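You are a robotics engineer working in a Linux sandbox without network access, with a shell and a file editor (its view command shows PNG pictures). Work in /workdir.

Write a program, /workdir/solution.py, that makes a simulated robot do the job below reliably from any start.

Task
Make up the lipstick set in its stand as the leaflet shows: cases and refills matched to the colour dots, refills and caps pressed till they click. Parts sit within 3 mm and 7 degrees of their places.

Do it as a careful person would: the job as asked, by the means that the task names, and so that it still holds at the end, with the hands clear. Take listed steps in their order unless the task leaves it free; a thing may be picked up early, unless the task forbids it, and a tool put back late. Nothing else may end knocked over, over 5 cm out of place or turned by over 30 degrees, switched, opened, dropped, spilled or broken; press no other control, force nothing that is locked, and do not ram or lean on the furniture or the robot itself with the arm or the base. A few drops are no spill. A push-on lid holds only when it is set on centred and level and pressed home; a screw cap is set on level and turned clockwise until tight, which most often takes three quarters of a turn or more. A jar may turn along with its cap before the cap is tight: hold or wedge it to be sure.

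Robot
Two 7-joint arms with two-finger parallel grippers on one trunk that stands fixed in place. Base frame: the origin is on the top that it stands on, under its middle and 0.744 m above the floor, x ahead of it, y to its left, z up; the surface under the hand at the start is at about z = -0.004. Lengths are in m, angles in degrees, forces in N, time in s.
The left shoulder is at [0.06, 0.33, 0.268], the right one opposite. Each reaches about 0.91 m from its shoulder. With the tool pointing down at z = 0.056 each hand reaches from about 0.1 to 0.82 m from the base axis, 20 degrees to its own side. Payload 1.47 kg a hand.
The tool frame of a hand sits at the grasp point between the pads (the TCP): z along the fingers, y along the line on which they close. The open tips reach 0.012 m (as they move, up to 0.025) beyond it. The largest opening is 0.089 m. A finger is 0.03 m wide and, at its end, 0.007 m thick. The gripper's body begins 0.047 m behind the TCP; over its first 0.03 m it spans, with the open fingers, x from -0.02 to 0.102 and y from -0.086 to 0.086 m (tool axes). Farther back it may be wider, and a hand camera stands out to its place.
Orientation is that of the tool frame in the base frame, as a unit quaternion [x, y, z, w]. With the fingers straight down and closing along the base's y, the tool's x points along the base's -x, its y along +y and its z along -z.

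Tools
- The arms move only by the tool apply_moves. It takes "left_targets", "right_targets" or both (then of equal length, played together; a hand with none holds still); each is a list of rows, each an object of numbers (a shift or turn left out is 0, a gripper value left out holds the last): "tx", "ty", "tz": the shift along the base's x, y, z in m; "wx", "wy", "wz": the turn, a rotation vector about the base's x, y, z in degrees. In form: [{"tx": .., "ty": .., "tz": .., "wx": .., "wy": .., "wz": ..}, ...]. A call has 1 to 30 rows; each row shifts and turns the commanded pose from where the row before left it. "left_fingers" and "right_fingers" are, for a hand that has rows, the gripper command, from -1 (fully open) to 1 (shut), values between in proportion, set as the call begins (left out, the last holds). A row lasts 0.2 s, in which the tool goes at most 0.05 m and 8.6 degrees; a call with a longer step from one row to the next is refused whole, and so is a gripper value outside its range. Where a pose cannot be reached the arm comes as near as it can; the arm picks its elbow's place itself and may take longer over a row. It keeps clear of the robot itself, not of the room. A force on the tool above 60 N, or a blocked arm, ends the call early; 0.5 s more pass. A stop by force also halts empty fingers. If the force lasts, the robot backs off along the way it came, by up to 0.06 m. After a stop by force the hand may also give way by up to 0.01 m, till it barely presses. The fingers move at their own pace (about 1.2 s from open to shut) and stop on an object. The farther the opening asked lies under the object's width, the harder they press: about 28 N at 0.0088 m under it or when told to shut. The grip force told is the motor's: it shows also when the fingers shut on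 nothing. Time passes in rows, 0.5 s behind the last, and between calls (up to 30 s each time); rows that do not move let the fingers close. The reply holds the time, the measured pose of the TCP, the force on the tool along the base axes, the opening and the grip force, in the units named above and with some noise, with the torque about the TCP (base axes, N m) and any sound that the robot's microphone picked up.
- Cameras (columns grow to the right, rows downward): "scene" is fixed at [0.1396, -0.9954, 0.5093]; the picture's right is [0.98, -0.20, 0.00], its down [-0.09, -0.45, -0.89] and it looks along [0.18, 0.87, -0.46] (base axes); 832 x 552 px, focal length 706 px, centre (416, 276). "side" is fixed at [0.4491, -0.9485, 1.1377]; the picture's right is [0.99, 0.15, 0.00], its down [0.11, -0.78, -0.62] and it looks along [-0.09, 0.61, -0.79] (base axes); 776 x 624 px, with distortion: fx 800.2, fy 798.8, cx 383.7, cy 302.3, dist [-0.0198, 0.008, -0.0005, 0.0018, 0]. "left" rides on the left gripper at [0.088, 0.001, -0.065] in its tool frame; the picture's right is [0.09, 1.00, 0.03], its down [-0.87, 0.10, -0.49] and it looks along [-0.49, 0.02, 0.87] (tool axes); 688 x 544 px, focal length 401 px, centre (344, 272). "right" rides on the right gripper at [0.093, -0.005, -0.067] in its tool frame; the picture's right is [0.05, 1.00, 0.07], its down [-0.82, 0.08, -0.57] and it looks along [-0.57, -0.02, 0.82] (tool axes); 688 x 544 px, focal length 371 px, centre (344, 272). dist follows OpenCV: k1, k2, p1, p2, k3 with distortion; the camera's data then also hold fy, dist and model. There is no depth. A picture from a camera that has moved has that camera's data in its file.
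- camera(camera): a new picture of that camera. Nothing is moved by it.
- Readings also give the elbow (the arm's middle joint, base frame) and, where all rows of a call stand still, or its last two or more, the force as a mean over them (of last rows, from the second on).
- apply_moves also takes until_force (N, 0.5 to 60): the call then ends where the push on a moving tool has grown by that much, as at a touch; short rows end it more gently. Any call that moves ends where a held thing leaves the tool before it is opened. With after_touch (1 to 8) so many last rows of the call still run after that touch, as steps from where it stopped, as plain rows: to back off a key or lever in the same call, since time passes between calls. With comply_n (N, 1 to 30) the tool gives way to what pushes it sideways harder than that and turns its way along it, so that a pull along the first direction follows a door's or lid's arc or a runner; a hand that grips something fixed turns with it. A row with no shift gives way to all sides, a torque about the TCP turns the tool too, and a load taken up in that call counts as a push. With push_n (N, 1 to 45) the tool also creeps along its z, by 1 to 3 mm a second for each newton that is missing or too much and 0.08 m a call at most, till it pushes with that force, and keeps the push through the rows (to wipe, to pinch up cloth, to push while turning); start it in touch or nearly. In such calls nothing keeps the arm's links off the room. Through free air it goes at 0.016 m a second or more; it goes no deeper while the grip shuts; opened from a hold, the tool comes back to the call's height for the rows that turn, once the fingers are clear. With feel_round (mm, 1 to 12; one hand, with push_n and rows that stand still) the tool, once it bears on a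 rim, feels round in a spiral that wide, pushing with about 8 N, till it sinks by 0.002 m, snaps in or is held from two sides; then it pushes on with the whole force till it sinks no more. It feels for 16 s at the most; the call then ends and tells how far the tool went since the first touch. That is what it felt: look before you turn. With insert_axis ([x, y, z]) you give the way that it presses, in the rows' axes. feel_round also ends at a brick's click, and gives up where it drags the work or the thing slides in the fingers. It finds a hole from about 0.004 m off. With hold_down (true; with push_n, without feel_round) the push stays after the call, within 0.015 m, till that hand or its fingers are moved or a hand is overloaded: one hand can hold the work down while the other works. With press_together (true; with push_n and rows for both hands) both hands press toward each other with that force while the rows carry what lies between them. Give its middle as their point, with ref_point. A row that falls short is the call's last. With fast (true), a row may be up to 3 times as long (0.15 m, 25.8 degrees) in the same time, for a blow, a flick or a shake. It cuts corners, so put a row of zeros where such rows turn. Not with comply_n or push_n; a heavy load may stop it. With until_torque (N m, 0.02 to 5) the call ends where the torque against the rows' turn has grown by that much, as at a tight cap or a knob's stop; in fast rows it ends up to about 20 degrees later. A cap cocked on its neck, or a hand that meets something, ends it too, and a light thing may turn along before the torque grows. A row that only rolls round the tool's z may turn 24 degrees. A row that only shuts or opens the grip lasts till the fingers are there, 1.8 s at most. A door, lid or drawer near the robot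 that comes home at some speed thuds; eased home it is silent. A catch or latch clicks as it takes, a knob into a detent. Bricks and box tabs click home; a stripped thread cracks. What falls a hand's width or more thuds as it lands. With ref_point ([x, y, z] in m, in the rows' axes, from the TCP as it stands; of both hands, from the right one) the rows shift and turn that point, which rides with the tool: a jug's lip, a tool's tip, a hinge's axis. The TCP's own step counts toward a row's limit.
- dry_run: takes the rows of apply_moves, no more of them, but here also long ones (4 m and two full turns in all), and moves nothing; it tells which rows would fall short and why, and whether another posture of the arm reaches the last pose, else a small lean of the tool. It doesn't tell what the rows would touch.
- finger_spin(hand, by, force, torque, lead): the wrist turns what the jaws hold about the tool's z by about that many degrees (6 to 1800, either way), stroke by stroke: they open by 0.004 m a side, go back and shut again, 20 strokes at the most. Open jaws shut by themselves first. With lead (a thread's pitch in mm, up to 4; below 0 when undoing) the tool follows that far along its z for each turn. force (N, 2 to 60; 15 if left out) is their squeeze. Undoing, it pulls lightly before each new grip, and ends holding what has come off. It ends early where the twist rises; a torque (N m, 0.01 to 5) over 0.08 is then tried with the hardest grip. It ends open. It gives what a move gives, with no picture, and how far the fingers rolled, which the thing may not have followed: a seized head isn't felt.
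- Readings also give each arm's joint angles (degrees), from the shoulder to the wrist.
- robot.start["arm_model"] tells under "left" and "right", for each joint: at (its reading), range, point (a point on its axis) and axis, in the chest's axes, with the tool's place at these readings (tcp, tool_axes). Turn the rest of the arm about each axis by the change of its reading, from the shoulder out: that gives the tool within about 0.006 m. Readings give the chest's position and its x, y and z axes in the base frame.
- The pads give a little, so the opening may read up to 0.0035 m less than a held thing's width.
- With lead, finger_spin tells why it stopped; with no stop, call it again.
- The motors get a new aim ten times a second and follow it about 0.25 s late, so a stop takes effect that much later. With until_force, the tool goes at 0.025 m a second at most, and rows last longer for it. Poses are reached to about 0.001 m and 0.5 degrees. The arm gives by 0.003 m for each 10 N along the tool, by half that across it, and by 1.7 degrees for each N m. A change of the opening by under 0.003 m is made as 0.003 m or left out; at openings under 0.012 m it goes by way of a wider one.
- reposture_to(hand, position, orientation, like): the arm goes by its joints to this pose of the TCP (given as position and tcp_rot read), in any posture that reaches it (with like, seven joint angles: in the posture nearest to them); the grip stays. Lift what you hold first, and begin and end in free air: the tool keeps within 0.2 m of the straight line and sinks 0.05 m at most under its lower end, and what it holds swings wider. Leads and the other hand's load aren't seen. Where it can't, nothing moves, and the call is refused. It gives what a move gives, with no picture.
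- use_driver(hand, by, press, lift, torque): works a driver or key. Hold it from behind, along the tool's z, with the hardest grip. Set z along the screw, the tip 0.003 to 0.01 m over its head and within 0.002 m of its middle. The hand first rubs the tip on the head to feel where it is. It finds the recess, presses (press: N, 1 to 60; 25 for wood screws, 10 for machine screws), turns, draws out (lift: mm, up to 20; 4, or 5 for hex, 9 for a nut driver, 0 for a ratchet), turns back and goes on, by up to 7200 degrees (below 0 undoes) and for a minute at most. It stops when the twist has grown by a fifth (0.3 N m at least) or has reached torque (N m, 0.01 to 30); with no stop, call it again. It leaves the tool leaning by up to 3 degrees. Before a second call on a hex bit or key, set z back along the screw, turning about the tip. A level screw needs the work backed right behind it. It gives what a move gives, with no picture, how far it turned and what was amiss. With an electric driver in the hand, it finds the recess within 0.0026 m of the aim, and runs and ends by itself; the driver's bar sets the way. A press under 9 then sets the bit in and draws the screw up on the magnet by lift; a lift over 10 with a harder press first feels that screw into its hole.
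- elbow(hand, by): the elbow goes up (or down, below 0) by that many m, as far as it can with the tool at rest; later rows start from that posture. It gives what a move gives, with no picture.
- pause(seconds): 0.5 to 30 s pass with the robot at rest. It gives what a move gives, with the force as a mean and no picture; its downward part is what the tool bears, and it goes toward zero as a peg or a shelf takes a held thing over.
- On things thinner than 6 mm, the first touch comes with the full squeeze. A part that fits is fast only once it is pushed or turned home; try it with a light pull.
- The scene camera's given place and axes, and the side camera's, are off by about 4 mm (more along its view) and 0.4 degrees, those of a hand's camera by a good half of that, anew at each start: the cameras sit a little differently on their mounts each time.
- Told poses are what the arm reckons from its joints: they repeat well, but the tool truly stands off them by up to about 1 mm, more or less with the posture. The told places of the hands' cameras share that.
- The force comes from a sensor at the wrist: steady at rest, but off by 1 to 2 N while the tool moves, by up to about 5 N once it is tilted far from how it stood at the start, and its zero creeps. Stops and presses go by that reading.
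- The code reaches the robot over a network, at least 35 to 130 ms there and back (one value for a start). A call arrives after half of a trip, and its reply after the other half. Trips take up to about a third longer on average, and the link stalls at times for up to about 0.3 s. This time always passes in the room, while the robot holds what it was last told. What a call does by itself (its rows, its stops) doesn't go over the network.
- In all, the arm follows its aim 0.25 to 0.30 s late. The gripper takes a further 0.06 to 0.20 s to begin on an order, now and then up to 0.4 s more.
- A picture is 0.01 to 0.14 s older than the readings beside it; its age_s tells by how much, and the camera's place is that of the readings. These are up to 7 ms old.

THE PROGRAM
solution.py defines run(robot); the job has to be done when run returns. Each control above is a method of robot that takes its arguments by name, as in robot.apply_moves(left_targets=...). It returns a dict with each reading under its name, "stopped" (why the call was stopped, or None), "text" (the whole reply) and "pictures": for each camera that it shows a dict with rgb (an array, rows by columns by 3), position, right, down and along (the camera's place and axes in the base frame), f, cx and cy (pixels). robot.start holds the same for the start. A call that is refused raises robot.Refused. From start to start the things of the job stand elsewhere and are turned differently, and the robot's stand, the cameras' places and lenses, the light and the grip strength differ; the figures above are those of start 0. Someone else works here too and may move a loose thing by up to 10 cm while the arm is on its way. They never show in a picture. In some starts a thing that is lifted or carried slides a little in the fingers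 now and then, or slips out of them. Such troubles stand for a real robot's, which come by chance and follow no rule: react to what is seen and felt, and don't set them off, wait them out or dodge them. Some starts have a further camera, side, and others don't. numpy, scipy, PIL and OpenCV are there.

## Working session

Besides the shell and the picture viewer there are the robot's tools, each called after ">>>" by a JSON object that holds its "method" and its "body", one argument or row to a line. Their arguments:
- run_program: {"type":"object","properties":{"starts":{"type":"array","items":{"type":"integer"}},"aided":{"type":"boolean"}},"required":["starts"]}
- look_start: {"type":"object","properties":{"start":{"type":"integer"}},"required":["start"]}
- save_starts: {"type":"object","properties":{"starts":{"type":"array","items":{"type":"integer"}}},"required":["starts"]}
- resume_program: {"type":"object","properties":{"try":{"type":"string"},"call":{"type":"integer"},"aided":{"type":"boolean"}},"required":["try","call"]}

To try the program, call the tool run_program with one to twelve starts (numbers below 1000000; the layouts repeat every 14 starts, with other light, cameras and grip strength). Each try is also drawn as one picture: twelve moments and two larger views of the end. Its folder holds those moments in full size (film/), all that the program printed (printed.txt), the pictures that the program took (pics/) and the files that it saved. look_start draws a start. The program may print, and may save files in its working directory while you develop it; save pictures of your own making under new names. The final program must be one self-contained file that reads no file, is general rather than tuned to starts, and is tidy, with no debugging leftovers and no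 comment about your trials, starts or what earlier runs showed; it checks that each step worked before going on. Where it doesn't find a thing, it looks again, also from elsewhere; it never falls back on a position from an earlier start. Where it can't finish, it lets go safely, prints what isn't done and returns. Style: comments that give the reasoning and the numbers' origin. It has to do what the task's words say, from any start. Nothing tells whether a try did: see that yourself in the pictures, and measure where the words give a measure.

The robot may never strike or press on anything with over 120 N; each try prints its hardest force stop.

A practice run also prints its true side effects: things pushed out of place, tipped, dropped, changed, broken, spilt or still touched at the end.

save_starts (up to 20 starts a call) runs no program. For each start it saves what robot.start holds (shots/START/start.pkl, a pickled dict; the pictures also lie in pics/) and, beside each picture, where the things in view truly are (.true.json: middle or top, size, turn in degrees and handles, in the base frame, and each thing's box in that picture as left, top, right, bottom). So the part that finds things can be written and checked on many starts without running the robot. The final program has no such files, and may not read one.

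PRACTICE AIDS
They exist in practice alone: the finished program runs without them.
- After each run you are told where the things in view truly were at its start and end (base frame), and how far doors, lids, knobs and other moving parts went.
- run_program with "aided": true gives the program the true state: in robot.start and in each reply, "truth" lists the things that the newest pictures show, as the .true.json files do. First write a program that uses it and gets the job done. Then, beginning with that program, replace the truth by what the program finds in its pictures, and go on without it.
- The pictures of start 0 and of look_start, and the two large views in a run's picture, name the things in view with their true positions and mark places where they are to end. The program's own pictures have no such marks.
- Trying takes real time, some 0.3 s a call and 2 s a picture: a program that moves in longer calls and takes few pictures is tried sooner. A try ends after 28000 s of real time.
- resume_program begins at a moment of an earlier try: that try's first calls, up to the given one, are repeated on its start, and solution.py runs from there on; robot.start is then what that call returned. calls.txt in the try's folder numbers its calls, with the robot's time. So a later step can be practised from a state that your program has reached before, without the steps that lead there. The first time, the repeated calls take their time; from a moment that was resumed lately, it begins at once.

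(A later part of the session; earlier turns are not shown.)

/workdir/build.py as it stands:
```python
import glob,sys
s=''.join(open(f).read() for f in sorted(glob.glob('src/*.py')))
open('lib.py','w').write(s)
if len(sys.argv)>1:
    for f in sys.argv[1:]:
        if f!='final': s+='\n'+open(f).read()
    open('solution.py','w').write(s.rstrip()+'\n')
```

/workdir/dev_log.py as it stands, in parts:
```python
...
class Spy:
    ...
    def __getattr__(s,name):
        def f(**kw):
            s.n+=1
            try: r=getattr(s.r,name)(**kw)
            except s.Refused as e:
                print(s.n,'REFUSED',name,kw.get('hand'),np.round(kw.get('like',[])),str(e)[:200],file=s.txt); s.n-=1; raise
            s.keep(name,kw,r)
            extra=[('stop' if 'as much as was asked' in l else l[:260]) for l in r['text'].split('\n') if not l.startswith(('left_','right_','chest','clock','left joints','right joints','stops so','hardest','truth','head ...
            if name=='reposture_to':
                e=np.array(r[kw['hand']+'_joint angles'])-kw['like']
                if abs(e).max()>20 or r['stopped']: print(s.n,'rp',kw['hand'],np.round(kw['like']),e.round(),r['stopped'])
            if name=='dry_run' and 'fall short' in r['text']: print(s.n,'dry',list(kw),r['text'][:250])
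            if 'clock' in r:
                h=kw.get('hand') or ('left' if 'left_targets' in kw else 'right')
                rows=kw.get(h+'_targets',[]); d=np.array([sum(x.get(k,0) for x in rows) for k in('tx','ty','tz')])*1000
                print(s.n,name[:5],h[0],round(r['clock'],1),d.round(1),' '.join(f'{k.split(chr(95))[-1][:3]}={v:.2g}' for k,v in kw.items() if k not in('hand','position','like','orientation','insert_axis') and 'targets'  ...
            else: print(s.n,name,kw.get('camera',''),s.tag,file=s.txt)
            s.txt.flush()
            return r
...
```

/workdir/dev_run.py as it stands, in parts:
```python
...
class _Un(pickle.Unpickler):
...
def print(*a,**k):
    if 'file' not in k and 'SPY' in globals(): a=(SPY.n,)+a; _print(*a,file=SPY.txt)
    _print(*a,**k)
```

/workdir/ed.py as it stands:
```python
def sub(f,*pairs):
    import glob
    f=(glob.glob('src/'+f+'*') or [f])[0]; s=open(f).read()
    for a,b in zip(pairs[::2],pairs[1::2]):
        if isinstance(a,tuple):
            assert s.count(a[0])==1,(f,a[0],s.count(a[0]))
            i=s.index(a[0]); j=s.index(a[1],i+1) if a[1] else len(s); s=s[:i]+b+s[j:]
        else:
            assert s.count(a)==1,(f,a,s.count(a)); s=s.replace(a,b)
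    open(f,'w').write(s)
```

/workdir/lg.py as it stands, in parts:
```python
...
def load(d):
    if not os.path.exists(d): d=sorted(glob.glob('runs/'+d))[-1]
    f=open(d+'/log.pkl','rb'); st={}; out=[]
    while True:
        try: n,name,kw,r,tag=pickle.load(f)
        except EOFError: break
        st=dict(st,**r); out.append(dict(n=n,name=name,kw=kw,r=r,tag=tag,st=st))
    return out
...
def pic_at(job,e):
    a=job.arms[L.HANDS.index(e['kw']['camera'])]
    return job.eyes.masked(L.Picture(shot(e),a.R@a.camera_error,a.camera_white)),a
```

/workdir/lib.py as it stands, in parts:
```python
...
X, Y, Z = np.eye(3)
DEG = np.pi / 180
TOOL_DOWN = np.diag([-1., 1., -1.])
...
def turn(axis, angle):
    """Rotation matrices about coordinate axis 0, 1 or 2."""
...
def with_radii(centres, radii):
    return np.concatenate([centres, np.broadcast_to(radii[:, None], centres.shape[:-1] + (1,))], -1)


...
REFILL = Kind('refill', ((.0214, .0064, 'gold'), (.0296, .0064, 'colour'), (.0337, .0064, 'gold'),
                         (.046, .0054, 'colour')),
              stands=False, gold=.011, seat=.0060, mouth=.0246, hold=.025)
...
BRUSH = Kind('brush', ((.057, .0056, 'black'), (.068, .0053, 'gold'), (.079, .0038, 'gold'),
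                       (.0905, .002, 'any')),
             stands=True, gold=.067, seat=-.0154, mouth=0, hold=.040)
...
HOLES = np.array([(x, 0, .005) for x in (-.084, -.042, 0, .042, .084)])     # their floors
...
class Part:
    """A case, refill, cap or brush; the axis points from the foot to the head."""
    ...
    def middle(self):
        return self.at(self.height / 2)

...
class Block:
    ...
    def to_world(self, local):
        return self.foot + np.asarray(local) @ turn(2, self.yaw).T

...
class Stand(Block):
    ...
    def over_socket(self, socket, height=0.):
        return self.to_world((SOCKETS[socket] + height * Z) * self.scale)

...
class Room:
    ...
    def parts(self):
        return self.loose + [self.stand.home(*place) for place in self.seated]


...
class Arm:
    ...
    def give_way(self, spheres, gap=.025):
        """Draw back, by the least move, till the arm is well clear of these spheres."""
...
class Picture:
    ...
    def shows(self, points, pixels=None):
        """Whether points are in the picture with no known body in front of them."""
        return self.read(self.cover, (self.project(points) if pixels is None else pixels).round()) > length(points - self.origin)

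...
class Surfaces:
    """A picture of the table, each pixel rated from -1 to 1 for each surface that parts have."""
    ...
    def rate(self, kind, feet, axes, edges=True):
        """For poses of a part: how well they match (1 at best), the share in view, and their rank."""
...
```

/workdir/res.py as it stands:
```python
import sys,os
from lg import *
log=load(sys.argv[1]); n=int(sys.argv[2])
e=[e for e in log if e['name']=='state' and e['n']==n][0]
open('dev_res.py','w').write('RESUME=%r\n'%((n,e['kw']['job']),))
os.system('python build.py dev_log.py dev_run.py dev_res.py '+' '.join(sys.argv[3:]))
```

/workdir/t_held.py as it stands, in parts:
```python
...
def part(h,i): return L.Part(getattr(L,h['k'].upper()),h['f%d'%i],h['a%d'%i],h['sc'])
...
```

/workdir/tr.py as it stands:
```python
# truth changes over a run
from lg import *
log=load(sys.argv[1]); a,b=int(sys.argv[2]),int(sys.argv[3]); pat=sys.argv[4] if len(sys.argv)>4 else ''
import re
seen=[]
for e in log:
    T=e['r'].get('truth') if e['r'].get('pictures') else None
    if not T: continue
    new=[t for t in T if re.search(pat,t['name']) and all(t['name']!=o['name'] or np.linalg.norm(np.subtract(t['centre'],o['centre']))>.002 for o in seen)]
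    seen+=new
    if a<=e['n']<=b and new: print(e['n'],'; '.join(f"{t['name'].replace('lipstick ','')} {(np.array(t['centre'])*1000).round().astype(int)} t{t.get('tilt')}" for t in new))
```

>>> {"method": "run_program", "body": {
  "starts": [1,6,9,12],
  "aided": true
}}

```text
start 1: the program ran to its end; ended at 1278 s after 798 calls; force stops 0; side effects: none; picture: runs/039_start1/film.png
truly, at the start (base frame, m): lipstick case middle [0.362, 0.32, 0.011], turned 85.0 degrees; lipstick case middle [0.481, 0.532, 0.011], turned -65.0 degrees; lipstick case middle [0.35, 0.518, 0.011], turned 48.0 degrees; lipstick case middle [0.581, 0.405, 0.011], turned 74.0 degrees; lip brush middle [0.149, -0.156, 0.04], turned -34.0 degrees; lipstick refill middle [0.296, 0.007, -0.002], turned 101.0 degrees; clear lipstick cap middle [0.35, 0.011, 0.002], turned -32.0 degrees; lipstick refill middle [0.127, -0.218, -0.002], turned -140.0 degrees; clear lipstick cap middle [0.434, 0.388, 0.002], turned 145.0 degrees; lipstick refill middle [0.177, 0.118, -0.002], turned 88.0 degrees; clear lipstick cap middle [0.503, 0.361, 0.002], turned -90.0 degrees; lipstick refill middle [0.314, -0.191, -0.002], turned 68.0 degrees; clear lipstick cap middle [0.307, 0.433, 0.002], turned 25.0 degrees; lipstick stand middle [0.299, 0.166, 0.003], turned -114.0 degrees; lipstick leaflet middle [0.65, 0.112, 0.119], turned -107.0 degrees; refill holder middle [0.183, -0.082, -0.001], turned -115.0 degrees
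truly, at the end (base frame, m): lipstick case middle [0.342, 0.235, 0.02], turned 168.0 degrees; lipstick case middle [0.324, 0.198, 0.02], turned -165.0 degrees; lipstick case middle [0.307, 0.16, 0.02], turned 100.0 degrees; lipstick case middle [0.29, 0.122, 0.02], turned -27.0 degrees; lip brush middle [0.273, 0.084, 0.045], turned -148.0 degrees; lipstick refill middle [0.342, 0.235, 0.043], turned -98.0 degrees; clear lipstick cap middle [0.342, 0.235, 0.05], turned 50.0 degrees; lipstick refill middle [0.324, 0.198, 0.043], turned 156.0 degrees; clear lipstick cap middle [0.324, 0.198, 0.05], turned 50.0 degrees; lipstick refill middle [0.307, 0.16, 0.043], turned -100.0 degrees; clear lipstick cap middle [0.307, 0.16, 0.05], turned -174.0 degrees; lipstick refill middle [0.29, 0.122, 0.043], turned -127.0 degrees; clear lipstick cap middle [0.29, 0.122, 0.05], turned -137.0 degrees; lipstick stand middle [0.301, 0.165, 0.003], turned -114.0 degrees; refill holder middle [0.183, -0.082, -0.001], turned -115.0 degrees; lipstick leaflet middle [0.65, 0.112, 0.119], turned -107.0 degrees
 about the base axes)
378 378 dry ['left_targets'] left hand would fall short: row 2, 3 (row 2: the arm would meet the robot's body; short by 0.005 m and 0.0 degrees; no clear posture reaches the last pose from here; it does with the tool turned by [-13.0, 2.0, -7.0] degrees about the base axes)
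381 381 dry ['left_targets'] left hand would fall short: row 2, 3 (row 2: the arm would meet the robot's body; short by 0.005 m and 0.0 degrees; no clear posture reaches the last pose from here; it does with the tool turned by [-10.0, -9.0, -5.0] degrees about the base axes)
384 384 dry ['left_targets'] left hand would fall short: row 2, 3 (row 2: the arm would meet the robot's body; short by 0.005 m and 0.0 degrees; no clear posture reaches the last pose from here; it does with the tool turned by [-13.0, 2.0, -8.0] degrees about the base axes)
398 398 dry ['right_targets'] right hand would fall short: row 2, 3 (row 2: the arm would meet the robot's body; short by 0.022 m and 0.0 degrees; no clear posture reaches the last pose from here; it does with the tool turned by [-6.0, -12.0, -8.0] degrees about the base axes)
402 402 dry ['right_targets'] right hand would fall short: row 2, 3 (row 2: the arm would meet the robot's body; short by 0.021 m and 0.0 degrees; no clear posture reaches the last pose from here; it does with the tool turned by [-8.0, -12.0, -5.0] degrees about the base axes)
405 405 dry ['right_targets'] right hand would fall short: row 2, 3 (row 2: the arm would meet the robot's body; short by 0.018 m and 0.0 degrees; no clear posture reaches the last pose from here; it does with the tool turned by [-6.0, -12.0, -7.0] degrees about the base axes)
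409 409 dry ['right_targets'] right hand would fall short: row 2, 3 (row 2: the arm would meet the robot's body; short by 0.021 m and 0.0 degrees; no clear posture reaches the last pose from here; it does with the tool turned by [-8.0, -12.0, -5.0] degrees about the base axes)
411 411 dry ['right_targets'] right hand would fall short: row 2, 3 (row 2: the arm would meet the robot's body; short by 0.018 m and 0.0 degrees; no clear posture reaches the last pose from here; it does with the tool turned by [-6.0, -12.0, -8.0] degrees about the base axes)
426 Setback: there is no room to grasp the refill.
430 Setback: the refill is not where it was seen before.
443 443 rp right [ 77.  -2. -22. 129.  40. -73. -12.] [ -31.  -24.   23.    5. -180.  125.  173.] None
783 The set is complete.
783 end cpu 124 calls 783

start 6: the program ran to its end; ended at 1085 s after 675 calls; force stops 0; side effects: none; picture: runs/039_start6/film.png
truly, at the start (base frame, m): lipstick case middle [0.388, 0.137, 0.02], turned -46.0 degrees; lipstick case middle [0.291, 0.216, 0.02], turned -19.0 degrees; lipstick case middle [0.358, 0.084, 0.02], turned 154.0 degrees; lipstick case middle [0.244, 0.067, 0.02], turned 153.0 degrees; lip brush middle [0.403, -0.514, 0.051], turned 25.0 degrees; lipstick refill middle [0.13, -0.136, 0.006], turned 11.0 degrees; clear lipstick cap middle [0.206, 0.159, 0.01], turned -90.0 degrees; lipstick refill middle [0.356, -0.291, 0.006], turned -117.0 degrees; clear lipstick cap middle [0.091, -0.018, 0.01], turned 10.0 degrees; lipstick refill middle [0.413, -0.252, 0.006], turned -49.0 degrees; clear lipstick cap middle [0.156, -0.051, 0.01], turned 62.0 degrees; lipstick refill middle [0.3, -0.477, 0.006], turned 142.0 degrees; lipstick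 stand middle [0.306, -0.087, 0.012], turned -117.0 degrees; lipstick leaflet middle [0.632, -0.081, 0.125], turned -88.0 degrees; refill holder middle [0.408, -0.429, 0.007], turned -94.0 degrees
truly, at the end (base frame, m): lipstick case middle [0.353, -0.014, 0.03], turned -42.0 degrees; lipstick case middle [0.333, -0.053, 0.03], turned -14.0 degrees; lipstick case middle [0.313, -0.093, 0.03], turned 112.0 degrees; lipstick case middle [0.294, -0.131, 0.03], turned 139.0 degrees; lip brush middle [0.273, -0.17, 0.056], turned -134.0 degrees; lipstick refill middle [0.353, -0.014, 0.054], turned 65.0 degrees; clear lipstick cap middle [0.353, -0.014, 0.062], turned 2.0 degrees; lipstick refill middle [0.333, -0.053, 0.054], turned 33.0 degrees; clear lipstick cap middle [0.333, -0.053, 0.062], turned 33.0 degrees; lipstick refill middle [0.313, -0.093, 0.054], turned 70.0 degrees; clear lipstick cap middle [0.313, -0.093, 0.062], turned 32.0 degrees; lipstick refill middle [0.294, -0.131, 0.054], turned 104.0 degrees; clear lipstick cap middle [0.294, -0.131, 0.062], turned -41.0 degrees; lipstick stand middle [0.307, -0.087, 0.012], turned -117.0 degrees; lipstick leaflet middle [0.632, -0.081, 0.125], turned -88.0 degrees; refill holder middle [0.408, -0.429, 0.007], turned -94.0 degrees
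265 Setback: the fingers missed the refill.
268 Setback: the refill is gone from its place.
653 The set is complete.
653 end cpu 118 calls 653

start 9: the program ran to its end; ended at 1586 s after 932 calls; force stops 0; side effects: the hand isn't clear of lip brush; picture: runs/039_start9/film.png
truly, at the start (base frame, m): lipstick case middle [0.017, 0.516, 0.021], turned 158.0 degrees; lipstick case middle [0.122, 0.611, 0.021], turned -30.0 degrees; lipstick case middle [0.056, 0.254, 0.021], turned 55.0 degrees; lipstick case middle [0.142, 0.485, 0.021], turned -140.0 degrees; lip brush middle [0.132, -0.225, 0.052], turned -130.0 degrees; lipstick refill middle [0.35, 0.012, 0.006], turned 121.0 degrees; clear lipstick cap middle [0.267, -0.026, 0.011], turned 117.0 degrees; lipstick refill middle [0.372, -0.099, 0.006], turned -90.0 degrees; clear lipstick cap middle [0.07, 0.535, 0.011], turned 145.0 degrees; lipstick refill middle [0.307, -0.092, 0.006], turned 57.0 degrees; clear lipstick cap middle [0.23, 0.427, 0.011], turned -109.0 degrees; lipstick refill middle [0.183, -0.02, 0.006], turned 96.0 degrees; clear lipstick cap middle [0.182, 0.435, 0.011], turned 49.0 degrees
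truly, at the end (base frame, m): lipstick case middle [0.095, 0.183, 0.03], turned -175.0 degrees; lipstick case middle [0.129, 0.154, 0.03], turned -22.0 degrees; lipstick case middle [0.163, 0.126, 0.03], turned -44.0 degrees; lipstick case middle [0.197, 0.097, 0.03], turned 2.0 degrees; lip brush middle [0.141, -0.217, 0.052], turned -119.0 degrees; lipstick refill middle [0.095, 0.183, 0.056], turned 126.0 degrees; clear lipstick cap middle [0.095, 0.183, 0.063], turned 128.0 degrees; lipstick refill middle [0.129, 0.154, 0.056], turned -9.0 degrees; clear lipstick cap middle [0.129, 0.154, 0.063], turned 49.0 degrees; lipstick refill middle [0.163, 0.126, 0.056], turned 155.0 degrees; clear lipstick cap middle [0.163, 0.126, 0.063], turned -102.0 degrees; lipstick refill middle [0.197, 0.097, 0.056], turned -53.0 degrees; clear lipstick cap middle [0.197, 0.097, 0.063], turned -40.0 degrees; refill holder middle [0.109, -0.141, 0.008], turned -75.0 degrees; lipstick stand middle [0.156, 0.121, 0.013], turned -40.0 degrees
33 33 dry ['left_targets'] left hand would fall short: row 2, 3 (row 2: the arm would meet the robot's body; short by 0.014 m and 0.0 degrees; no clear posture reaches the last pose from here)
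46 Setback: the fingers missed the case.
147 Setback: no free pose for the right arm.
147 Setback: no free pose for the right arm.
147 Setback: no free pose for the right arm.
499 Setback: the cap did not click.
622 Setback: the cap does not go into its place.
763 Setback: the brush slipped out of the left hand.
792 Setback: no brush is to be seen.
835 Setback: no brush is to be seen.
860 Setback: the brush is gone from its place.
879 Setback: the brush is gone from its place.
894 Setback: the brush is gone from its place.
913 Setback: the brush is gone from its place.
913 The job is given up: the brush is gone from its place.
913 Not done: brush in place 5.
913 end cpu 246 calls 913

start 12: the program ran to its end; ended at 1139 s after 750 calls; force stops 0; side effects: none; picture: runs/039_start12/film.png
truly, at the start (base frame, m): lipstick case middle [0.083, 0.136, 0.013], turned 26.0 degrees; lipstick case middle [0.143, 0.203, 0.013], turned 105.0 degrees; lipstick case middle [0.415, 0.202, 0.013], turned -117.0 degrees; lipstick case middle [0.31, 0.149, 0.013], turned 5.0 degrees; lip brush middle [0.32, -0.387, 0.045], turned 38.0 degrees; lipstick refill middle [0.1, -0.18, -0.001], turned 119.0 degrees; clear lipstick cap middle [0.339, -0.235, 0.003], turned -94.0 degrees; lipstick refill middle [0.18, -0.192, -0.001], turned -52.0 degrees; clear lipstick cap middle [0.263, 0.317, 0.003], turned 25.0 degrees; lipstick refill middle [0.164, -0.249, -0.001], turned 174.0 degrees; clear lipstick cap middle [0.212, 0.151, 0.003], turned 26.0 degrees; lipstick refill middle [0.428, -0.266, -0.001], turned 175.0 degrees; clear lipstick cap middle [0.26, 0.205, 0.003], turned 170.0 degrees; lipstick leaflet middle [0.602, -0.058, 0.119], turned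 -88.0 degrees; lipstick stand middle [0.333, -0.047, 0.005], turned -112.0 degrees; refill holder middle [0.287, -0.306, 0.0], turned -68.0 degrees
truly, at the end (base frame, m): lipstick case middle [0.373, 0.032, 0.023], turned 154.0 degrees; lipstick case middle [0.356, -0.009, 0.023], turned -114.0 degrees; lipstick case middle [0.339, -0.051, 0.023], turned -4.0 degrees; lipstick case middle [0.323, -0.093, 0.023], turned -17.0 degrees; lip brush middle [0.305, -0.135, 0.05], turned -59.0 degrees; lipstick refill middle [0.373, 0.032, 0.048], turned 66.0 degrees; clear lipstick cap middle [0.373, 0.032, 0.055], turned 18.0 degrees; lipstick refill middle [0.356, -0.009, 0.048], turned -123.0 degrees; clear lipstick cap middle [0.356, -0.009, 0.055], turned -148.0 degrees; lipstick refill middle [0.339, -0.051, 0.048], turned -125.0 degrees; clear lipstick cap middle [0.339, -0.051, 0.055], turned 23.0 degrees; lipstick refill middle [0.323, -0.093, 0.048], turned 69.0 degrees; clear lipstick cap middle [0.323, -0.093, 0.055], turned -22.0 degrees; lipstick stand middle [0.333, -0.046, 0.005], turned -112.0 degrees; lipstick leaflet middle [0.602, -0.058, 0.119], turned -88.0 degrees; refill holder middle [0.287, -0.306, 0.0], turned -68.0 degrees
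735 The set is complete.
735 end cpu 76 calls 735
```

```bash
cd /workdir && python - <<'E'
import ed
ed.sub('dev_log.py',"print(s.n,'dry',list(kw),r['text'][:250])","print(s.n,'dry',list(kw),r['text'][:250],file=s.txt)","e.round(),r['stopped'])","e.round(),r['stopped'],file=s.txt)")
E
./st 039_start{1,6,9,12}; ./ov 039_start9 130| awk '{match($0,/[0-9]+/); n=substr($0,RSTART,RLENGTH)+0} (n<60||n>140&&n<165||n>745)'; ./sl 039_start9 36 47 120; ./sl 039_start9 754 765 200
```

```text
039_start1: |cas -0.7 |cas 0.7 |cas 0.1 |cas 0.3 |ref 3.9 sn21 |ref 2.7 sn22 |ref 1.7 sn26 |ref !288 |ref !291 |ref !366 |ref !426 |ref !430 |ref 3.0 sn22 |cap 1.7 sn25 |cap 2.6 sn34 |cap 0.2 draw5 1.2 sn29 |cap 1.7 sn36 |bru -0.9
039_start6: |cas 0.1 |cas 0.2 |cas -0.2* |cas -0.4 |ref sn1 2.1 |ref sn1 1.1 |ref sn0 2.5 |ref !265 |ref !268 |ref sn2 1.3 |cap 0.3 draw5 0.3 draw5 sn0 1.2 |cap put_ |cap 0.1* draw5 1.7 sn11 |cap 1.5 sn7 |cap 1.7 sn10 |bru -0.7
039_start9: |cas !46 |cas 0.0 |cas -0.3 |cas -0.4 |cas !147 !147 !147 put_ |cas -0.5 |ref sn-1 3.0 |ref 2.2 sn6 |ref sn0 0.3 |ref sn0 1.5 |cap 2.2 sn20 |cap put_ |cap 2.7 !499 draw5 retr 0.3 draw5 1.5 sn22 |cap 28.2X !622 0.3*** draw5 1.6 sn14 |cap 1.8 sn23 |bru !763 !792 !835 |bru !860 |bru !879 |bru !894 |bru !913
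039_start12: |cas -0.7 |cas 0.1 |cas 0.1 |cas -0.5 |ref 2.1 sn23 |ref 2.7 sn19 |ref 1.2 sn24 |ref 1.7 sn23 |cap 1.5 sn38 |cap 0.2 draw5 1.8 sn25 |cap 0.4*** draw5 1.8 sn41 |cap 1.8 sn36 |bru -0.8
[1-17] find_blocks [ 0.1553 0.1197 -0.0019] -39.6 1.041 [[1.16, 0.19], [0.7, 0.95], [0.59, -0.19], [0.47, -0.71]] 5s
[18-28] gather case [[0.054, 0.249, 0.47, -0.02], [0.141, 0.485, 0.4, -0.2], [0.121, 0.611, 0.65, 0.47], [0.018, 0.517, 0.93, 0.14
[29-46] take case [0.0559 0.2545 0.019 ] EXC 3s
46 Setback: the fingers missed the case.
[47-57] take case [0.1421 0.4846 0.019 ] left 2s
147 Setback: no free pose for the right arm.
147 Setback: no free pose for the right arm.
147 Setback: no free pose for the right arm.
[148-155] put_down right None 0s
[162-170] take case [0.2754 0.1752 0.019 ] right 1s
750 r F [-0.6, 0.6, 23.1] w 0.0 ['heard: snap']
763 l F [0.6, -0.5, 0.3] w 0.0 ['stopped in row 6 (left hand): the held thing left the tool; the commanded pose is now the measure
[753-763] take brush [ 0.1324 -0.225 0.0504] EXC 2s
763 Setback: the brush slipped out of the left hand.
[764-792] gather brush [] 51s
792 Setback: no brush is to be seen.
[793-835] gather brush [] 28s
835 Setback: no brush is to be seen.
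[836-854] gather brush [[0.135, -0.221, 0.0, 0.0]] 9s
[855-860] take brush [ 0.135 -0.2212 0.0504] EXC 2s
860 Setback: the brush is gone from its place.
[861-873] gather brush [[0.138, -0.22, 0.0, 0.0]] 7s
[874-879] take brush [ 0.1376 -0.2201 0.0504] EXC 1s
879 Setback: the brush is gone from its place.
[880-890] gather brush [[0.135, -0.222, 0.0, 0.0]] 8s
[891-894] take brush [ 0.1353 -0.2219 0.0504] EXC 1s
894 Setback: the brush is gone from its place.
[895-909] gather brush [[0.138, -0.22, 0.0, 0.0]] 6s
[910-913] take brush [ 0.1382 -0.2201 0.0504] EXC 2s
913 Setback: the brush is gone from its place.
36 camera left take
37 repos l -> [ 40.1 172. 159.5] F [0.0, 0.1, 0.4] w 0.0369 
38 camera left take
39 repos l -> [ 40.5 198.8 94. ] F [-0.1, -0.1, 0.3] w 0.0369 
41 l [ 2. 5.5 -0.2] -> [ 42.7 204.4 93.6] F [0.0, 0.2, 0.6] w 0.0369 
42 l [ 5.6 21.6 -38.7] for=5 -> [ 48.1 226.4 55.3] F [0.2, 0.3, 0.4] w 0.0369 
43 l [ 2.8 9.3 -17.8] for=4 -> [ 49.1 229.8 48.2] F [0.0, 0.1, 0.6] w 0.0369 
44 l fin=1 -> [ 49.2 229.8 47.8] F [0.0, 0.1, 0.5] w 0.0171 
45 l fin=0.17 -> [ 49.2 229.8 47.8] F [0.2, 0.1, 0.6] w 0.0372 
46 l [ -6.8 -25.5 45.7] -> [ 42.3 204.5 93.4] F [0.0, 0.2, 0.3] w 0.0372 
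[29-46] take case [0.0559 0.2545 0.019 ] EXC 3s
46 Setback: the fingers missed the case.
47 repos l -> [ 39.3 142.8 180.4] F [0.0, 0.2, 0.3] w 0.0372 
754 repos r -> [ 74.1 -50.1 490.9] F [-0.7, 0.7, 0.1] w 0.0 
755 repos r -> [ 39.4 -108.4 300.6] F [-0.8, 1.1, -0.1] w 0.0 
756 repos l -> [ 130.5 -229.6 135.4] F [0.9, -0.1, 0.8] w 0.0273 
758 camera left take
759 l [2.2 4.7 0.2] -> [ 133. -224.7 135.6] F [0.7, 0.1, 0.3] w 0.0273 
760 l [ -0.2 -0.2 -45. ] for=5 -> [ 132.9 -224.4 91.1] F [0.8, -0.4, 0.6] w 0.0273 
761 l [ -0.2 -0.5 -20.5] for=4 -> [ 132.8 -225.1 70.2] F [0.9, -0.1, 0.7] w 0.0273 
762 l fin=1 -> [ 133. -225.2 70.7] F [0.4, -0.4, 0.7] w 0.012 
763 l [ 0. 0. 64.9] -> [ 133.3 -224.7 135.7] F [0.6, -0.5, 0.3] w 0.0 ['stopped in row 6 (left hand): the held thing left the tool; the commanded pose is now the measured one']
[753-763] take brush [ 0.1324 -0.225 0.0504] EXC 2s
763 Setback: the brush slipped out of the left hand.
764 repos l -> [ 244.7 -179.2 243.6] F [0.6, -0.2, 0.8] w 0.0 
765 camera left gather
```

View /workdir/runs/039_start9/film.png

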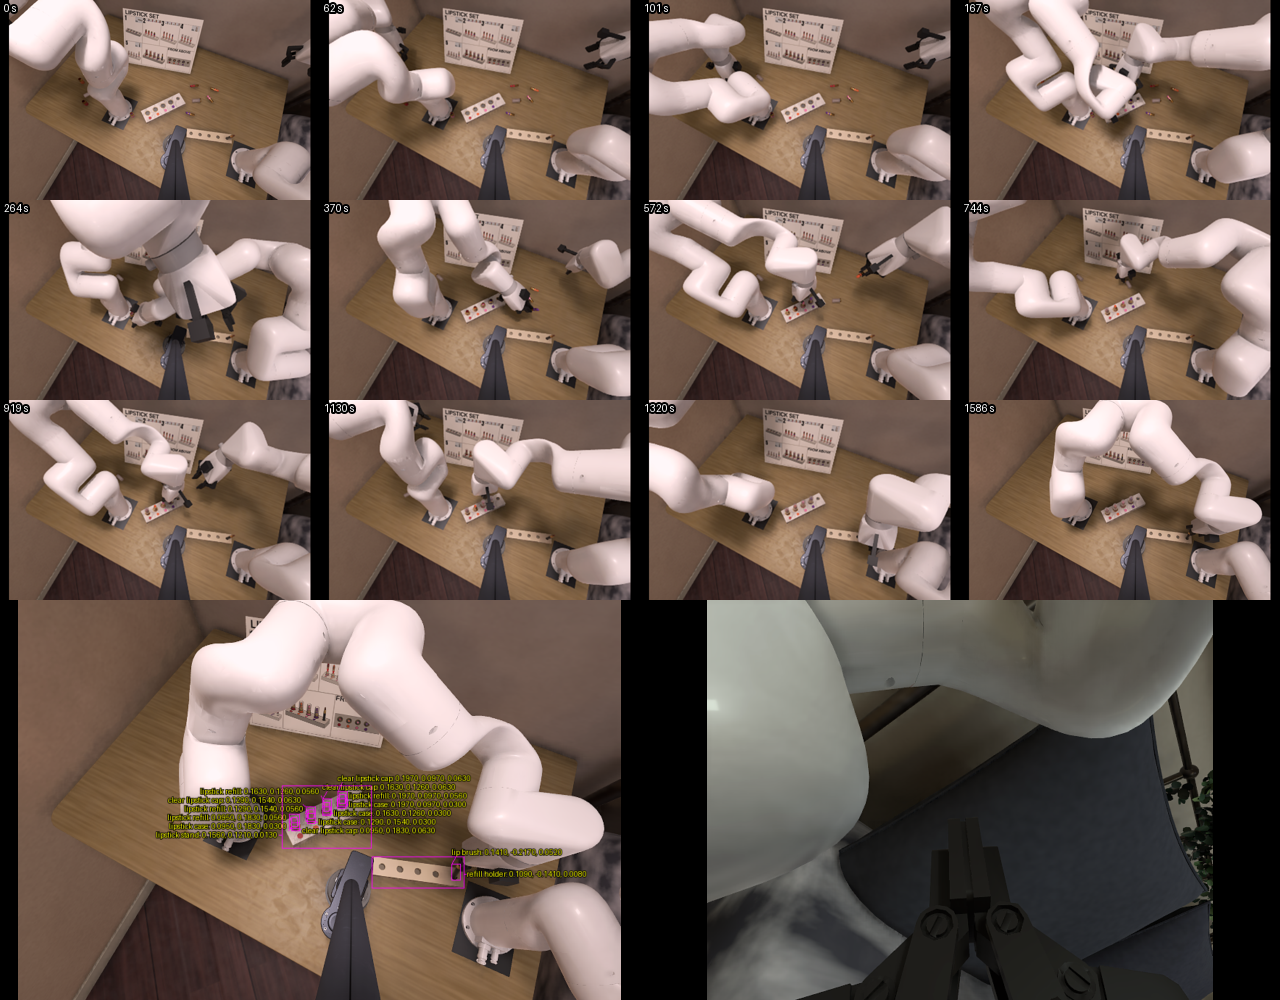

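```bash
cd /workdir && ./ov 039_start1 130| awk '{match($0,/[0-9]+/); n=substr($0,RSTART,RLENGTH)+0} (n>270&&n<450)'; python tr.py 039_start1 250 450 refill | cut -c1-200; ./sl 039_start1 280 288 110;  grep -E "^[0-9]+ dry .*short" runs/039_start1/log.txt | cut -c1-130 | awk 'NR%4==1'; echo; ./sl 039_start6 257 265 110; python tr.py 039_start6 200 300 refill| cut -c1-200; echo; ./sl 039_start9 470 499 120 | grep -v repos | awk 'NR<18||NR%3==0'; ./sl 039_start9 612 632 120| grep -v repos
```

```text
[274-288] take refill [ 0.1257 -0.218 -0.0043] EXC 3s
288 Setback: the fingers missed the refill.
[289-291] take refill [ 0.1127 -0.2213 -0.0043] EXC 2s
291 Setback: the refill is gone from its place.
[356-366] roll_free None 1s
[292-366] take refill [ 0.0365 -0.2058 -0.0043] EXC 31s
366 Setback: there is no room to grasp the refill.
[419-426] roll_free None 0s
[367-426] take refill [ 0.0344 -0.1978 -0.0043] EXC 15s
426 Setback: there is no room to grasp the refill.
[427-430] take refill [ 0.0331 -0.1865 -0.0043] EXC 2s
430 Setback: the refill is not where it was seen before.
[431-438] take refill [ 0.0332 -0.1862 -0.0043] left 1s
260 refill [289 123  44] t0
291 refill [  38 -206   -2] t90
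418 refill [  37 -198   -3] t90
430 refill [  35 -186   -2] t90
450 refill [ 345 -103  116] t45
280 repos l -> [ 130.7 -214.5 83.8] F [0.0, -0.1, 0.0] w 0.028 
282 camera left take
283 l [-0.5 0.2 0. ] -> [ 129.8 -214.7 84.1] F [0.1, -0.3, 0.3] w 0.028 
284 l [ -5.8 -4.7 -44.6] for=5 -> [ 123.8 -220.2 38.7] F [0.0, -0.1, 0.2] w 0.028 
285 l [ -2.3 -1.3 -18.9] for=4 -> [ 121.6 -221.2 19.6] F [0.1, -0.3, 0.2] w 0.028 
286 l fin=1 -> [ 121.6 -221.2 19.6] F [0.1, -0.3, 0.1] w 0.0 
287 l fin=0.37 -> [ 121.6 -221.2 19.6] F [0.2, -0.3, 0.1] w 0.028 
288 l [ 8.7 7.2 64.3] -> [ 130.7 -214.2 84.2] F [-0.1, -0.4, 0.3] w 0.028 
[274-288] take refill [ 0.1257 -0.218 -0.0043] EXC 3s
288 Setback: the fingers missed the refill.

257 repos r -> [ 318.3 -491.5 91.4] F [-0.5, 0.0, 0.4] w 0.0288 
259 camera right take
260 r [-0.2 -0.3 -0.1] -> [ 317.8 -492.5 91.4] F [-0.6, 0.0, 0.4] w 0.0288 
261 r [ 0.2 0.5 -45.1] for=5 -> [ 317.6 -492.5 46.5] F [-0.3, 0.0, 0.5] w 0.0288 
262 r [ 0.5 0.7 -20.2] for=4 -> [ 318.1 -491.4 26. ] F [-0.5, 0.2, 0.2] w 0.0288 
263 r fin=1 -> [ 318.2 -491.5 26. ] F [-0.5, 0.2, 0.1] w 0.0 
264 r fin=0.35 -> [ 318.2 -491.5 26. ] F [-0.5, 0.1, 0.3] w 0.0288 
265 r [ 0. 0. 65.4] -> [ 317.9 -491.1 91.6] F [-0.3, 0.1, 0.1] w 0.0288 
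[252-265] take refill [ 0.2999 -0.4771 0.0048] EXC 1s
265 Setback: the fingers missed the refill.
200 refill [314 -93 114] t1
212 refill [313 -92  54] t0
244 refill [333 -54 116] t1
259 refill [332 -54  54] t0
268 refill [ 275 -424    6] t90
284 refill [243  65 126] t45
299 refill [ 291 -132  118] t1

470 l [ 0. 0. -18.7] for=4 -> [122.3 112.4 74. ] F [0.3, -0.1, 0.6] w 0.0216 ['stop']
471 l [ 0. 0. 78.6] -> [122.6 112.6 152.3] F [0.5, 0.0, 0.0] w 0.0216 
472 l [ 5.5 41.8 0.4] -> [128. 154.7 152.7] F [0.2, -0.3, 0.1] w 0.0216 
473 l [ 0.1 -0.2 -28.1] for=5 -> [127.7 154.3 124.8] F [0.5, 0.0, 0.6] w 0.0216 
474 l [ 0.4 0.1 -20.2] for=4 -> [128.7 154.7 104. ] F [0.5, 0.0, 0.2] w 0.0216 
475 l [ 0. 0. -25.5] for=4 -> [128.1 154.1 90.2] F [0.2, 0.0, 1.3] w 0.0216 ['stop']
[473-475] sink True dz 2.7 aside [-0.1 -0.3] 0s
476 l fin=0.27 -> [129.3 154.5 90.2] F [0.6, 0.0, 0.3] w 0.0321 
477 l [ 0. 0. 62.5] -> [128.9 154.2 152.8] F [0.6, -0.1, 0.2] w 0.0321 
[459-477] insert left None 1s
478 l fin=1 -> [128.8 154.4 152.6] F [0.3, -0.2, 0.3] w 0.0 
481 camera left press_home
482 l [ -0.3 -0.1 -37.3] for=5 -> [129. 154.4 137.2] F [0.5, 0.0, 0.3] w 0.0 
483 l [ -0.2 -0.2 -19.8] for=4 -> [129. 154.5 117.3] F [0.4, 0.1, 0.3] w 0.0 
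484 l [ 0. 0. -12.9] for=4 -> [129.1 154.6 111.2] F [0.6, -0.1, 0.8] w 0.0 ['stop']
485 l [-0.1 0.4 -1.5] -> [129.2 154.4 111.1] F [0.7, 0.1, 3.2] w 0.0 
486 l [-0.1 0.5 -1.5] -> [129.1 154.4 110.8] F [0.5, 0.3, 8.4] w 0.0 
487 l [-0.1 0.5 -1.5] -> [129. 154.2 110.7] F [0.7, 0.4, 11.6] w 0.0 
490 l [ 0.1 0.4 -1.5] -> [129. 154.7 110.2] F [0.3, -0.1, 22.5] w 0.0 
493 l [-0.1 0.5 -1.5] -> [129. 154.3 109.9] F [0.3, 0.1, 37.2] w 0.0 
496 l [-0. 0.6 -1.5] -> [129.5 154.3 109.8] F [-0.8, 0.0, 48.1] w 0.0 
499 l [ 0. 0. 63.9] -> [128.9 154.5 173.8] F [0.7, -0.2, -0.2] w 0.0 
613 camera right insert
 held cap 1 change [ 1.4 -0.2 0.8] 1.0 err(tool) [ 2.6 -1.5 0.9] -1.1
614 r [ -5.5 -42.6 -0.7] -> [122.1 112. 150.7] F [-0.7, 0.0, -0.2] w 0.0225 
615 r [ 0.2 -0.4 -48.2] for=5 -> [121.4 112.1 102.7] F [-0.7, -0.2, 0.1] w 0.0225 
616 r [ 1. -0.6 -20.2] for=4 -> [123.5 110.7 81.7] F [-1.0, 0.2, -0.2] w 0.0225 
617 r [ 0. 0. -18.2] for=4 -> [123.4 110.3 74.5] F [-1.0, 0.0, 0.7] w 0.0225 ['stop']
618 r [ 0. 0. 76.2] -> [122.7 110.7 151.4] F [-0.7, -0.1, -0.3] w 0.0225 
619 r [ 5.2 42.3 -0. ] -> [129.4 152.6 150.6] F [-1.0, 0.2, -0.3] w 0.0225 
620 r [ -0.8 0.2 -25.5] for=5 -> [127.7 152.9 124.7] F [-0.7, 0.1, -0.2] w 0.0225 
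621 r [ 0.2 0.1 -19.6] for=4 -> [127.7 152.4 116.2] F [-0.6, 0.0, 0.4] w 0.0225 ['stop']
[620-621] sink False dz 28.2 aside [-0.6 -0.6] 0s
622 r [ 0. 0. 34.4] -> [127.9 152.7 150.7] F [-0.5, 0.2, -0.2] w 0.0225 
[602-622] insert right EXC 14s
622 Setback: the cap does not go into its place.
625 camera right insert
 held cap 1 change [ 0.5 -0.3 0.3] 0.4 err(tool) [ 2.4 -1. 0.7] 0.7
626 r [ -5.5 -41. -0.3] -> [123.2 111.9 151.8] F [-0.7, 0.1, 0.0] w 0.0225 
627 r [ -0.5 -0. -48.4] for=5 -> [122.6 112.2 103.6] F [-0.9, 0.1, -0.2] w 0.0225 
628 r [ -0.1 -0.3 -20.2] for=4 -> [123. 112.1 83.4] F [-0.9, 0.1, 0.0] w 0.0225 
629 r [ 0. 0. -19.] for=4 -> [123. 112.3 74.2] F [-0.8, 0.5, 0.6] w 0.0225 ['stop']
630 r [ 0. 0. 77.6] -> [122.4 111.4 152.1] F [-0.8, -0.1, -0.4] w 0.0225 
631 r [ 5.7 41.9 0.1] -> [128.7 154.2 152.3] F [-0.7, 0.0, -0.2] w 0.0225 
632 r [ -0.3 -0.5 -27.5] for=5 -> [128.1 153.4 124.5] F [-0.9, 0.3, -0.3] w 0.0225 
```

```bash
cd /workdir && python - <<'E'
import ed
ed.sub('b_',"return round(self.axis[2]) != self.kind.stands","return abs(self.axis[2] - self.kind.stands) > .01")
ed.sub('f2_',("        if room.holder:\n            rivals +=","        unjudged = "),"        rivals += self.in_holes() if room.holder else []\n",
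"    def update(self):",'''    def in_holes(self):
        """The parts that could be standing in the holder. The play in a hole lets the brush lean by 15 degrees."""
        leaning = turn(2, np.arange(0, 360, 15) * DEG) @ turn(1, 15 * DEG) @ Z
        for hole, (kind, axes) in itertools.product(self.room.holder.to_world(HOLES * self.scale),
                                                    ((REFILL, Z[None]), (BRUSH, Z[None]), (BRUSH, leaning))):
            feet = hole + .005 * (Z - axes)
            matches = self.rate(kind, feet, axes)[0]
            if matches.max() > .15:
                yield Part(kind, feet[matches.argmax()], axes[matches.argmax()], self.scale)

    def update(self):''')
ed.sub('a_',"def beads(",'''def swing_onto(a, b):
    """The least rotation that takes one direction to another nearby."""
    return Rotation.from_rotvec(np.cross(a, b)).as_matrix()


def beads(''')
ed.sub('h_',"""    for R in turn(2, yaws) @ TOOL_DOWN @ turn(1, lean):""","""    askew = swing_onto(Z, part.axis if part.axis[2] > .7 else Z)
    for R in askew @ turn(2, yaws) @ TOOL_DOWN @ turn(1, lean):""","back = Z if part.kind is BRUSH","back = askew @ Z if part.kind is BRUSH")
ed.sub('i_',"Rotation.from_rotvec(np.cross(planned.axis, part.axis)).as_matrix()","swing_onto(planned.axis, part.axis)",
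"""well clear of the stand.""","""well clear of everything.""",
"""                    arm.give_way(beads(self.room.stand.over_socket(0), self.room.stand.over_socket(4), .12))""",
"""                    places = [self.room.stand.foot] + [part.middle for part in self.room.parts()]
                    arm.give_way(with_radii(np.array(places), np.array([.1])))""")
E
sed -i 's/askew = swing_onto/slope = swing_onto/; s/in askew @ turn/in slope @ turn/; s/back = askew @ Z/back = slope @ Z/' src/h_grasps.py
python build.py dev_log.py dev_run.py; python - <<'E'
from lg import *
from lg import _Un
log=load('039_start9')
for rng in ((0,30),(752,760),(764,914)):
  room=None; o=[]
  for e in [e for e in log if e['name']=='camera' and rng[0]<e['n']<rng[1]]:
    if room is None:
        s=[x for x in log if x['name']=='state' and (x['n']<e['n'] or not rng[0])][-1 if rng[0] else 0]
        job=_Un(io.BytesIO(s['kw']['job'])).load(); room=job.room; room.loose=[]
    job.arms[0].readings.update(e['st'])
    pic,a=pic_at(job,e)
    if not pic.shows(np.array([[.14,-.22,.05]]))[0]: continue
    sh=L.Surfaces(pic,room).update()
    o.append(str(e['n'])+str([(id(p)%1000,(p.middle[:2]*1000).round().tolist(),round(float(p.axis[2]),2),int(p in sh)) for p in room.loose if p.kind is L.BRUSH]).replace('.0,',',').replace('.0]',']'))
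  print(' '.join(o))
E
```

```text
2[(696, [130, -228], 1, 1)] 19[(696, [131, -229], 1, 1)] 26[(696, [131, -229], 1, 0)]
758[(256, [132, -225], 1, 1)]
765[(904, [140, -217], 0.97, 1)] 767[(904, [145, -219], 0.97, 1)] 792[(904, [141, -217], 0.97, 1)] 795[(904, [140, -217], 0.97, 1)] 797[(904, [144, -219], 0.97, 1)] 804[(904, [142, -218], 0.97, 1)] 827[(904, [143, -218], 0.97, 1)] 835[] 838[(736, [141, -216], 0.97, 1)] 849[(736, [141, -216], 0.97, 0)] 854[(736, [142, -217], 0.97, 1)] 860[(736, [141, -217], 0.97, 1)] 866[(736, [142, -217], 0.97, 1)] 873[(736, [142, -217], 0.97, 1)] 879[(736, [141, -217], 0.97, 1)] 881[(736, [140, -217], 0.97, 1)] 883[(736, [145, -218], 0.97, 1)] 890[(736, [142, -217], 0.97, 1)] 894[(736, [140, -217], 0.97, 1)] 900[(736, [142, -217], 0.97, 1)] 909[(736, [142, -217], 0.97, 1)] 913[(736, [141, -217], 0.97, 1)]
```

```bash
cd /workdir && grep -E "STATE 7[5-9]" runs/039_start9/log.txt; grep -n -E "left the tool" runs/039_start9/calls.txt | cut -c1-200; sed -n '775,784p' runs/039_start9/calls.txt | cut -c1-140; grep -c REFUSED runs/039_start9/log.txt; awk '$1+0>0&&$1+0<=763&&/REFUSED/' runs/039_start9/log.txt | wc -l; python res.py 039_start9 763
```

```text
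STATE 752 step
STATE 763 step
STATE 792 step
775 1300.8 s reposture_to
776 1300.9 s camera
777 1304.1 s reposture_to
778 1305.4 s reposture_to
779 1307.0 s reposture_to
780 1307.1 s camera
781 1315.0 s reposture_to
782 1315.0 s camera
783 1319.6 s reposture_to
784 1321.9 s reposture_to
19
19
```

>>> {"method": "resume_program", "body": {
  "try": "039_start9",
  "call": 763,
  "aided": true
}}

```text
start 9: the program ran to its end; ended at 1374 s after 70 calls; force stops 0; side effects: none; picture: runs/040_start9/film.png
truly, at the start (base frame, m): lipstick case middle [0.017, 0.516, 0.021], turned 158.0 degrees; lipstick case middle [0.122, 0.611, 0.021], turned -30.0 degrees; lipstick case middle [0.056, 0.254, 0.021], turned 55.0 degrees; lipstick case middle [0.142, 0.485, 0.021], turned -140.0 degrees; lip brush middle [0.132, -0.225, 0.052], turned -130.0 degrees; lipstick refill middle [0.35, 0.012, 0.006], turned 121.0 degrees; clear lipstick cap middle [0.267, -0.026, 0.011], turned 117.0 degrees; lipstick refill middle [0.372, -0.099, 0.006], turned -90.0 degrees; clear lipstick cap middle [0.07, 0.535, 0.011], turned 145.0 degrees; lipstick refill middle [0.307, -0.092, 0.006], turned 57.0 degrees; clear lipstick cap middle [0.23, 0.427, 0.011], turned -109.0 degrees; lipstick refill middle [0.183, -0.02, 0.006], turned 96.0 degrees; clear lipstick cap middle [0.182, 0.435, 0.011], turned 49.0 degrees
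truly, at the end (base frame, m): lipstick case middle [0.095, 0.183, 0.03], turned -175.0 degrees; lipstick case middle [0.13, 0.155, 0.03], turned -23.0 degrees; lipstick case middle [0.164, 0.126, 0.03], turned -49.0 degrees; lipstick case middle [0.198, 0.097, 0.03], turned 1.0 degrees; lip brush middle [0.233, 0.068, 0.057], turned -69.0 degrees; lipstick refill middle [0.095, 0.183, 0.056], turned 125.0 degrees; clear lipstick cap middle [0.095, 0.183, 0.063], turned 122.0 degrees; lipstick refill middle [0.13, 0.155, 0.056], turned -10.0 degrees; clear lipstick cap middle [0.13, 0.155, 0.063], turned 50.0 degrees; lipstick refill middle [0.164, 0.126, 0.056], turned 154.0 degrees; clear lipstick cap middle [0.164, 0.126, 0.063], turned -103.0 degrees; lipstick refill middle [0.198, 0.097, 0.056], turned -54.0 degrees; clear lipstick cap middle [0.198, 0.097, 0.063], turned -9.0 degrees; lipstick stand middle [0.157, 0.121, 0.013], turned -40.0 degrees; lipstick leaflet middle [0.47, 0.273, 0.127], turned -79.0 degrees; refill holder middle [0.109, -0.141, 0.008], turned -75.0 degrees
831 The set is complete.
831 end cpu 12 calls 831
```

```bash
cd /workdir && ./st 040_start9; python build.py dev_log.py dev_run.py
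```

```text
040_start9: |bru put_ |bru 0.5
```

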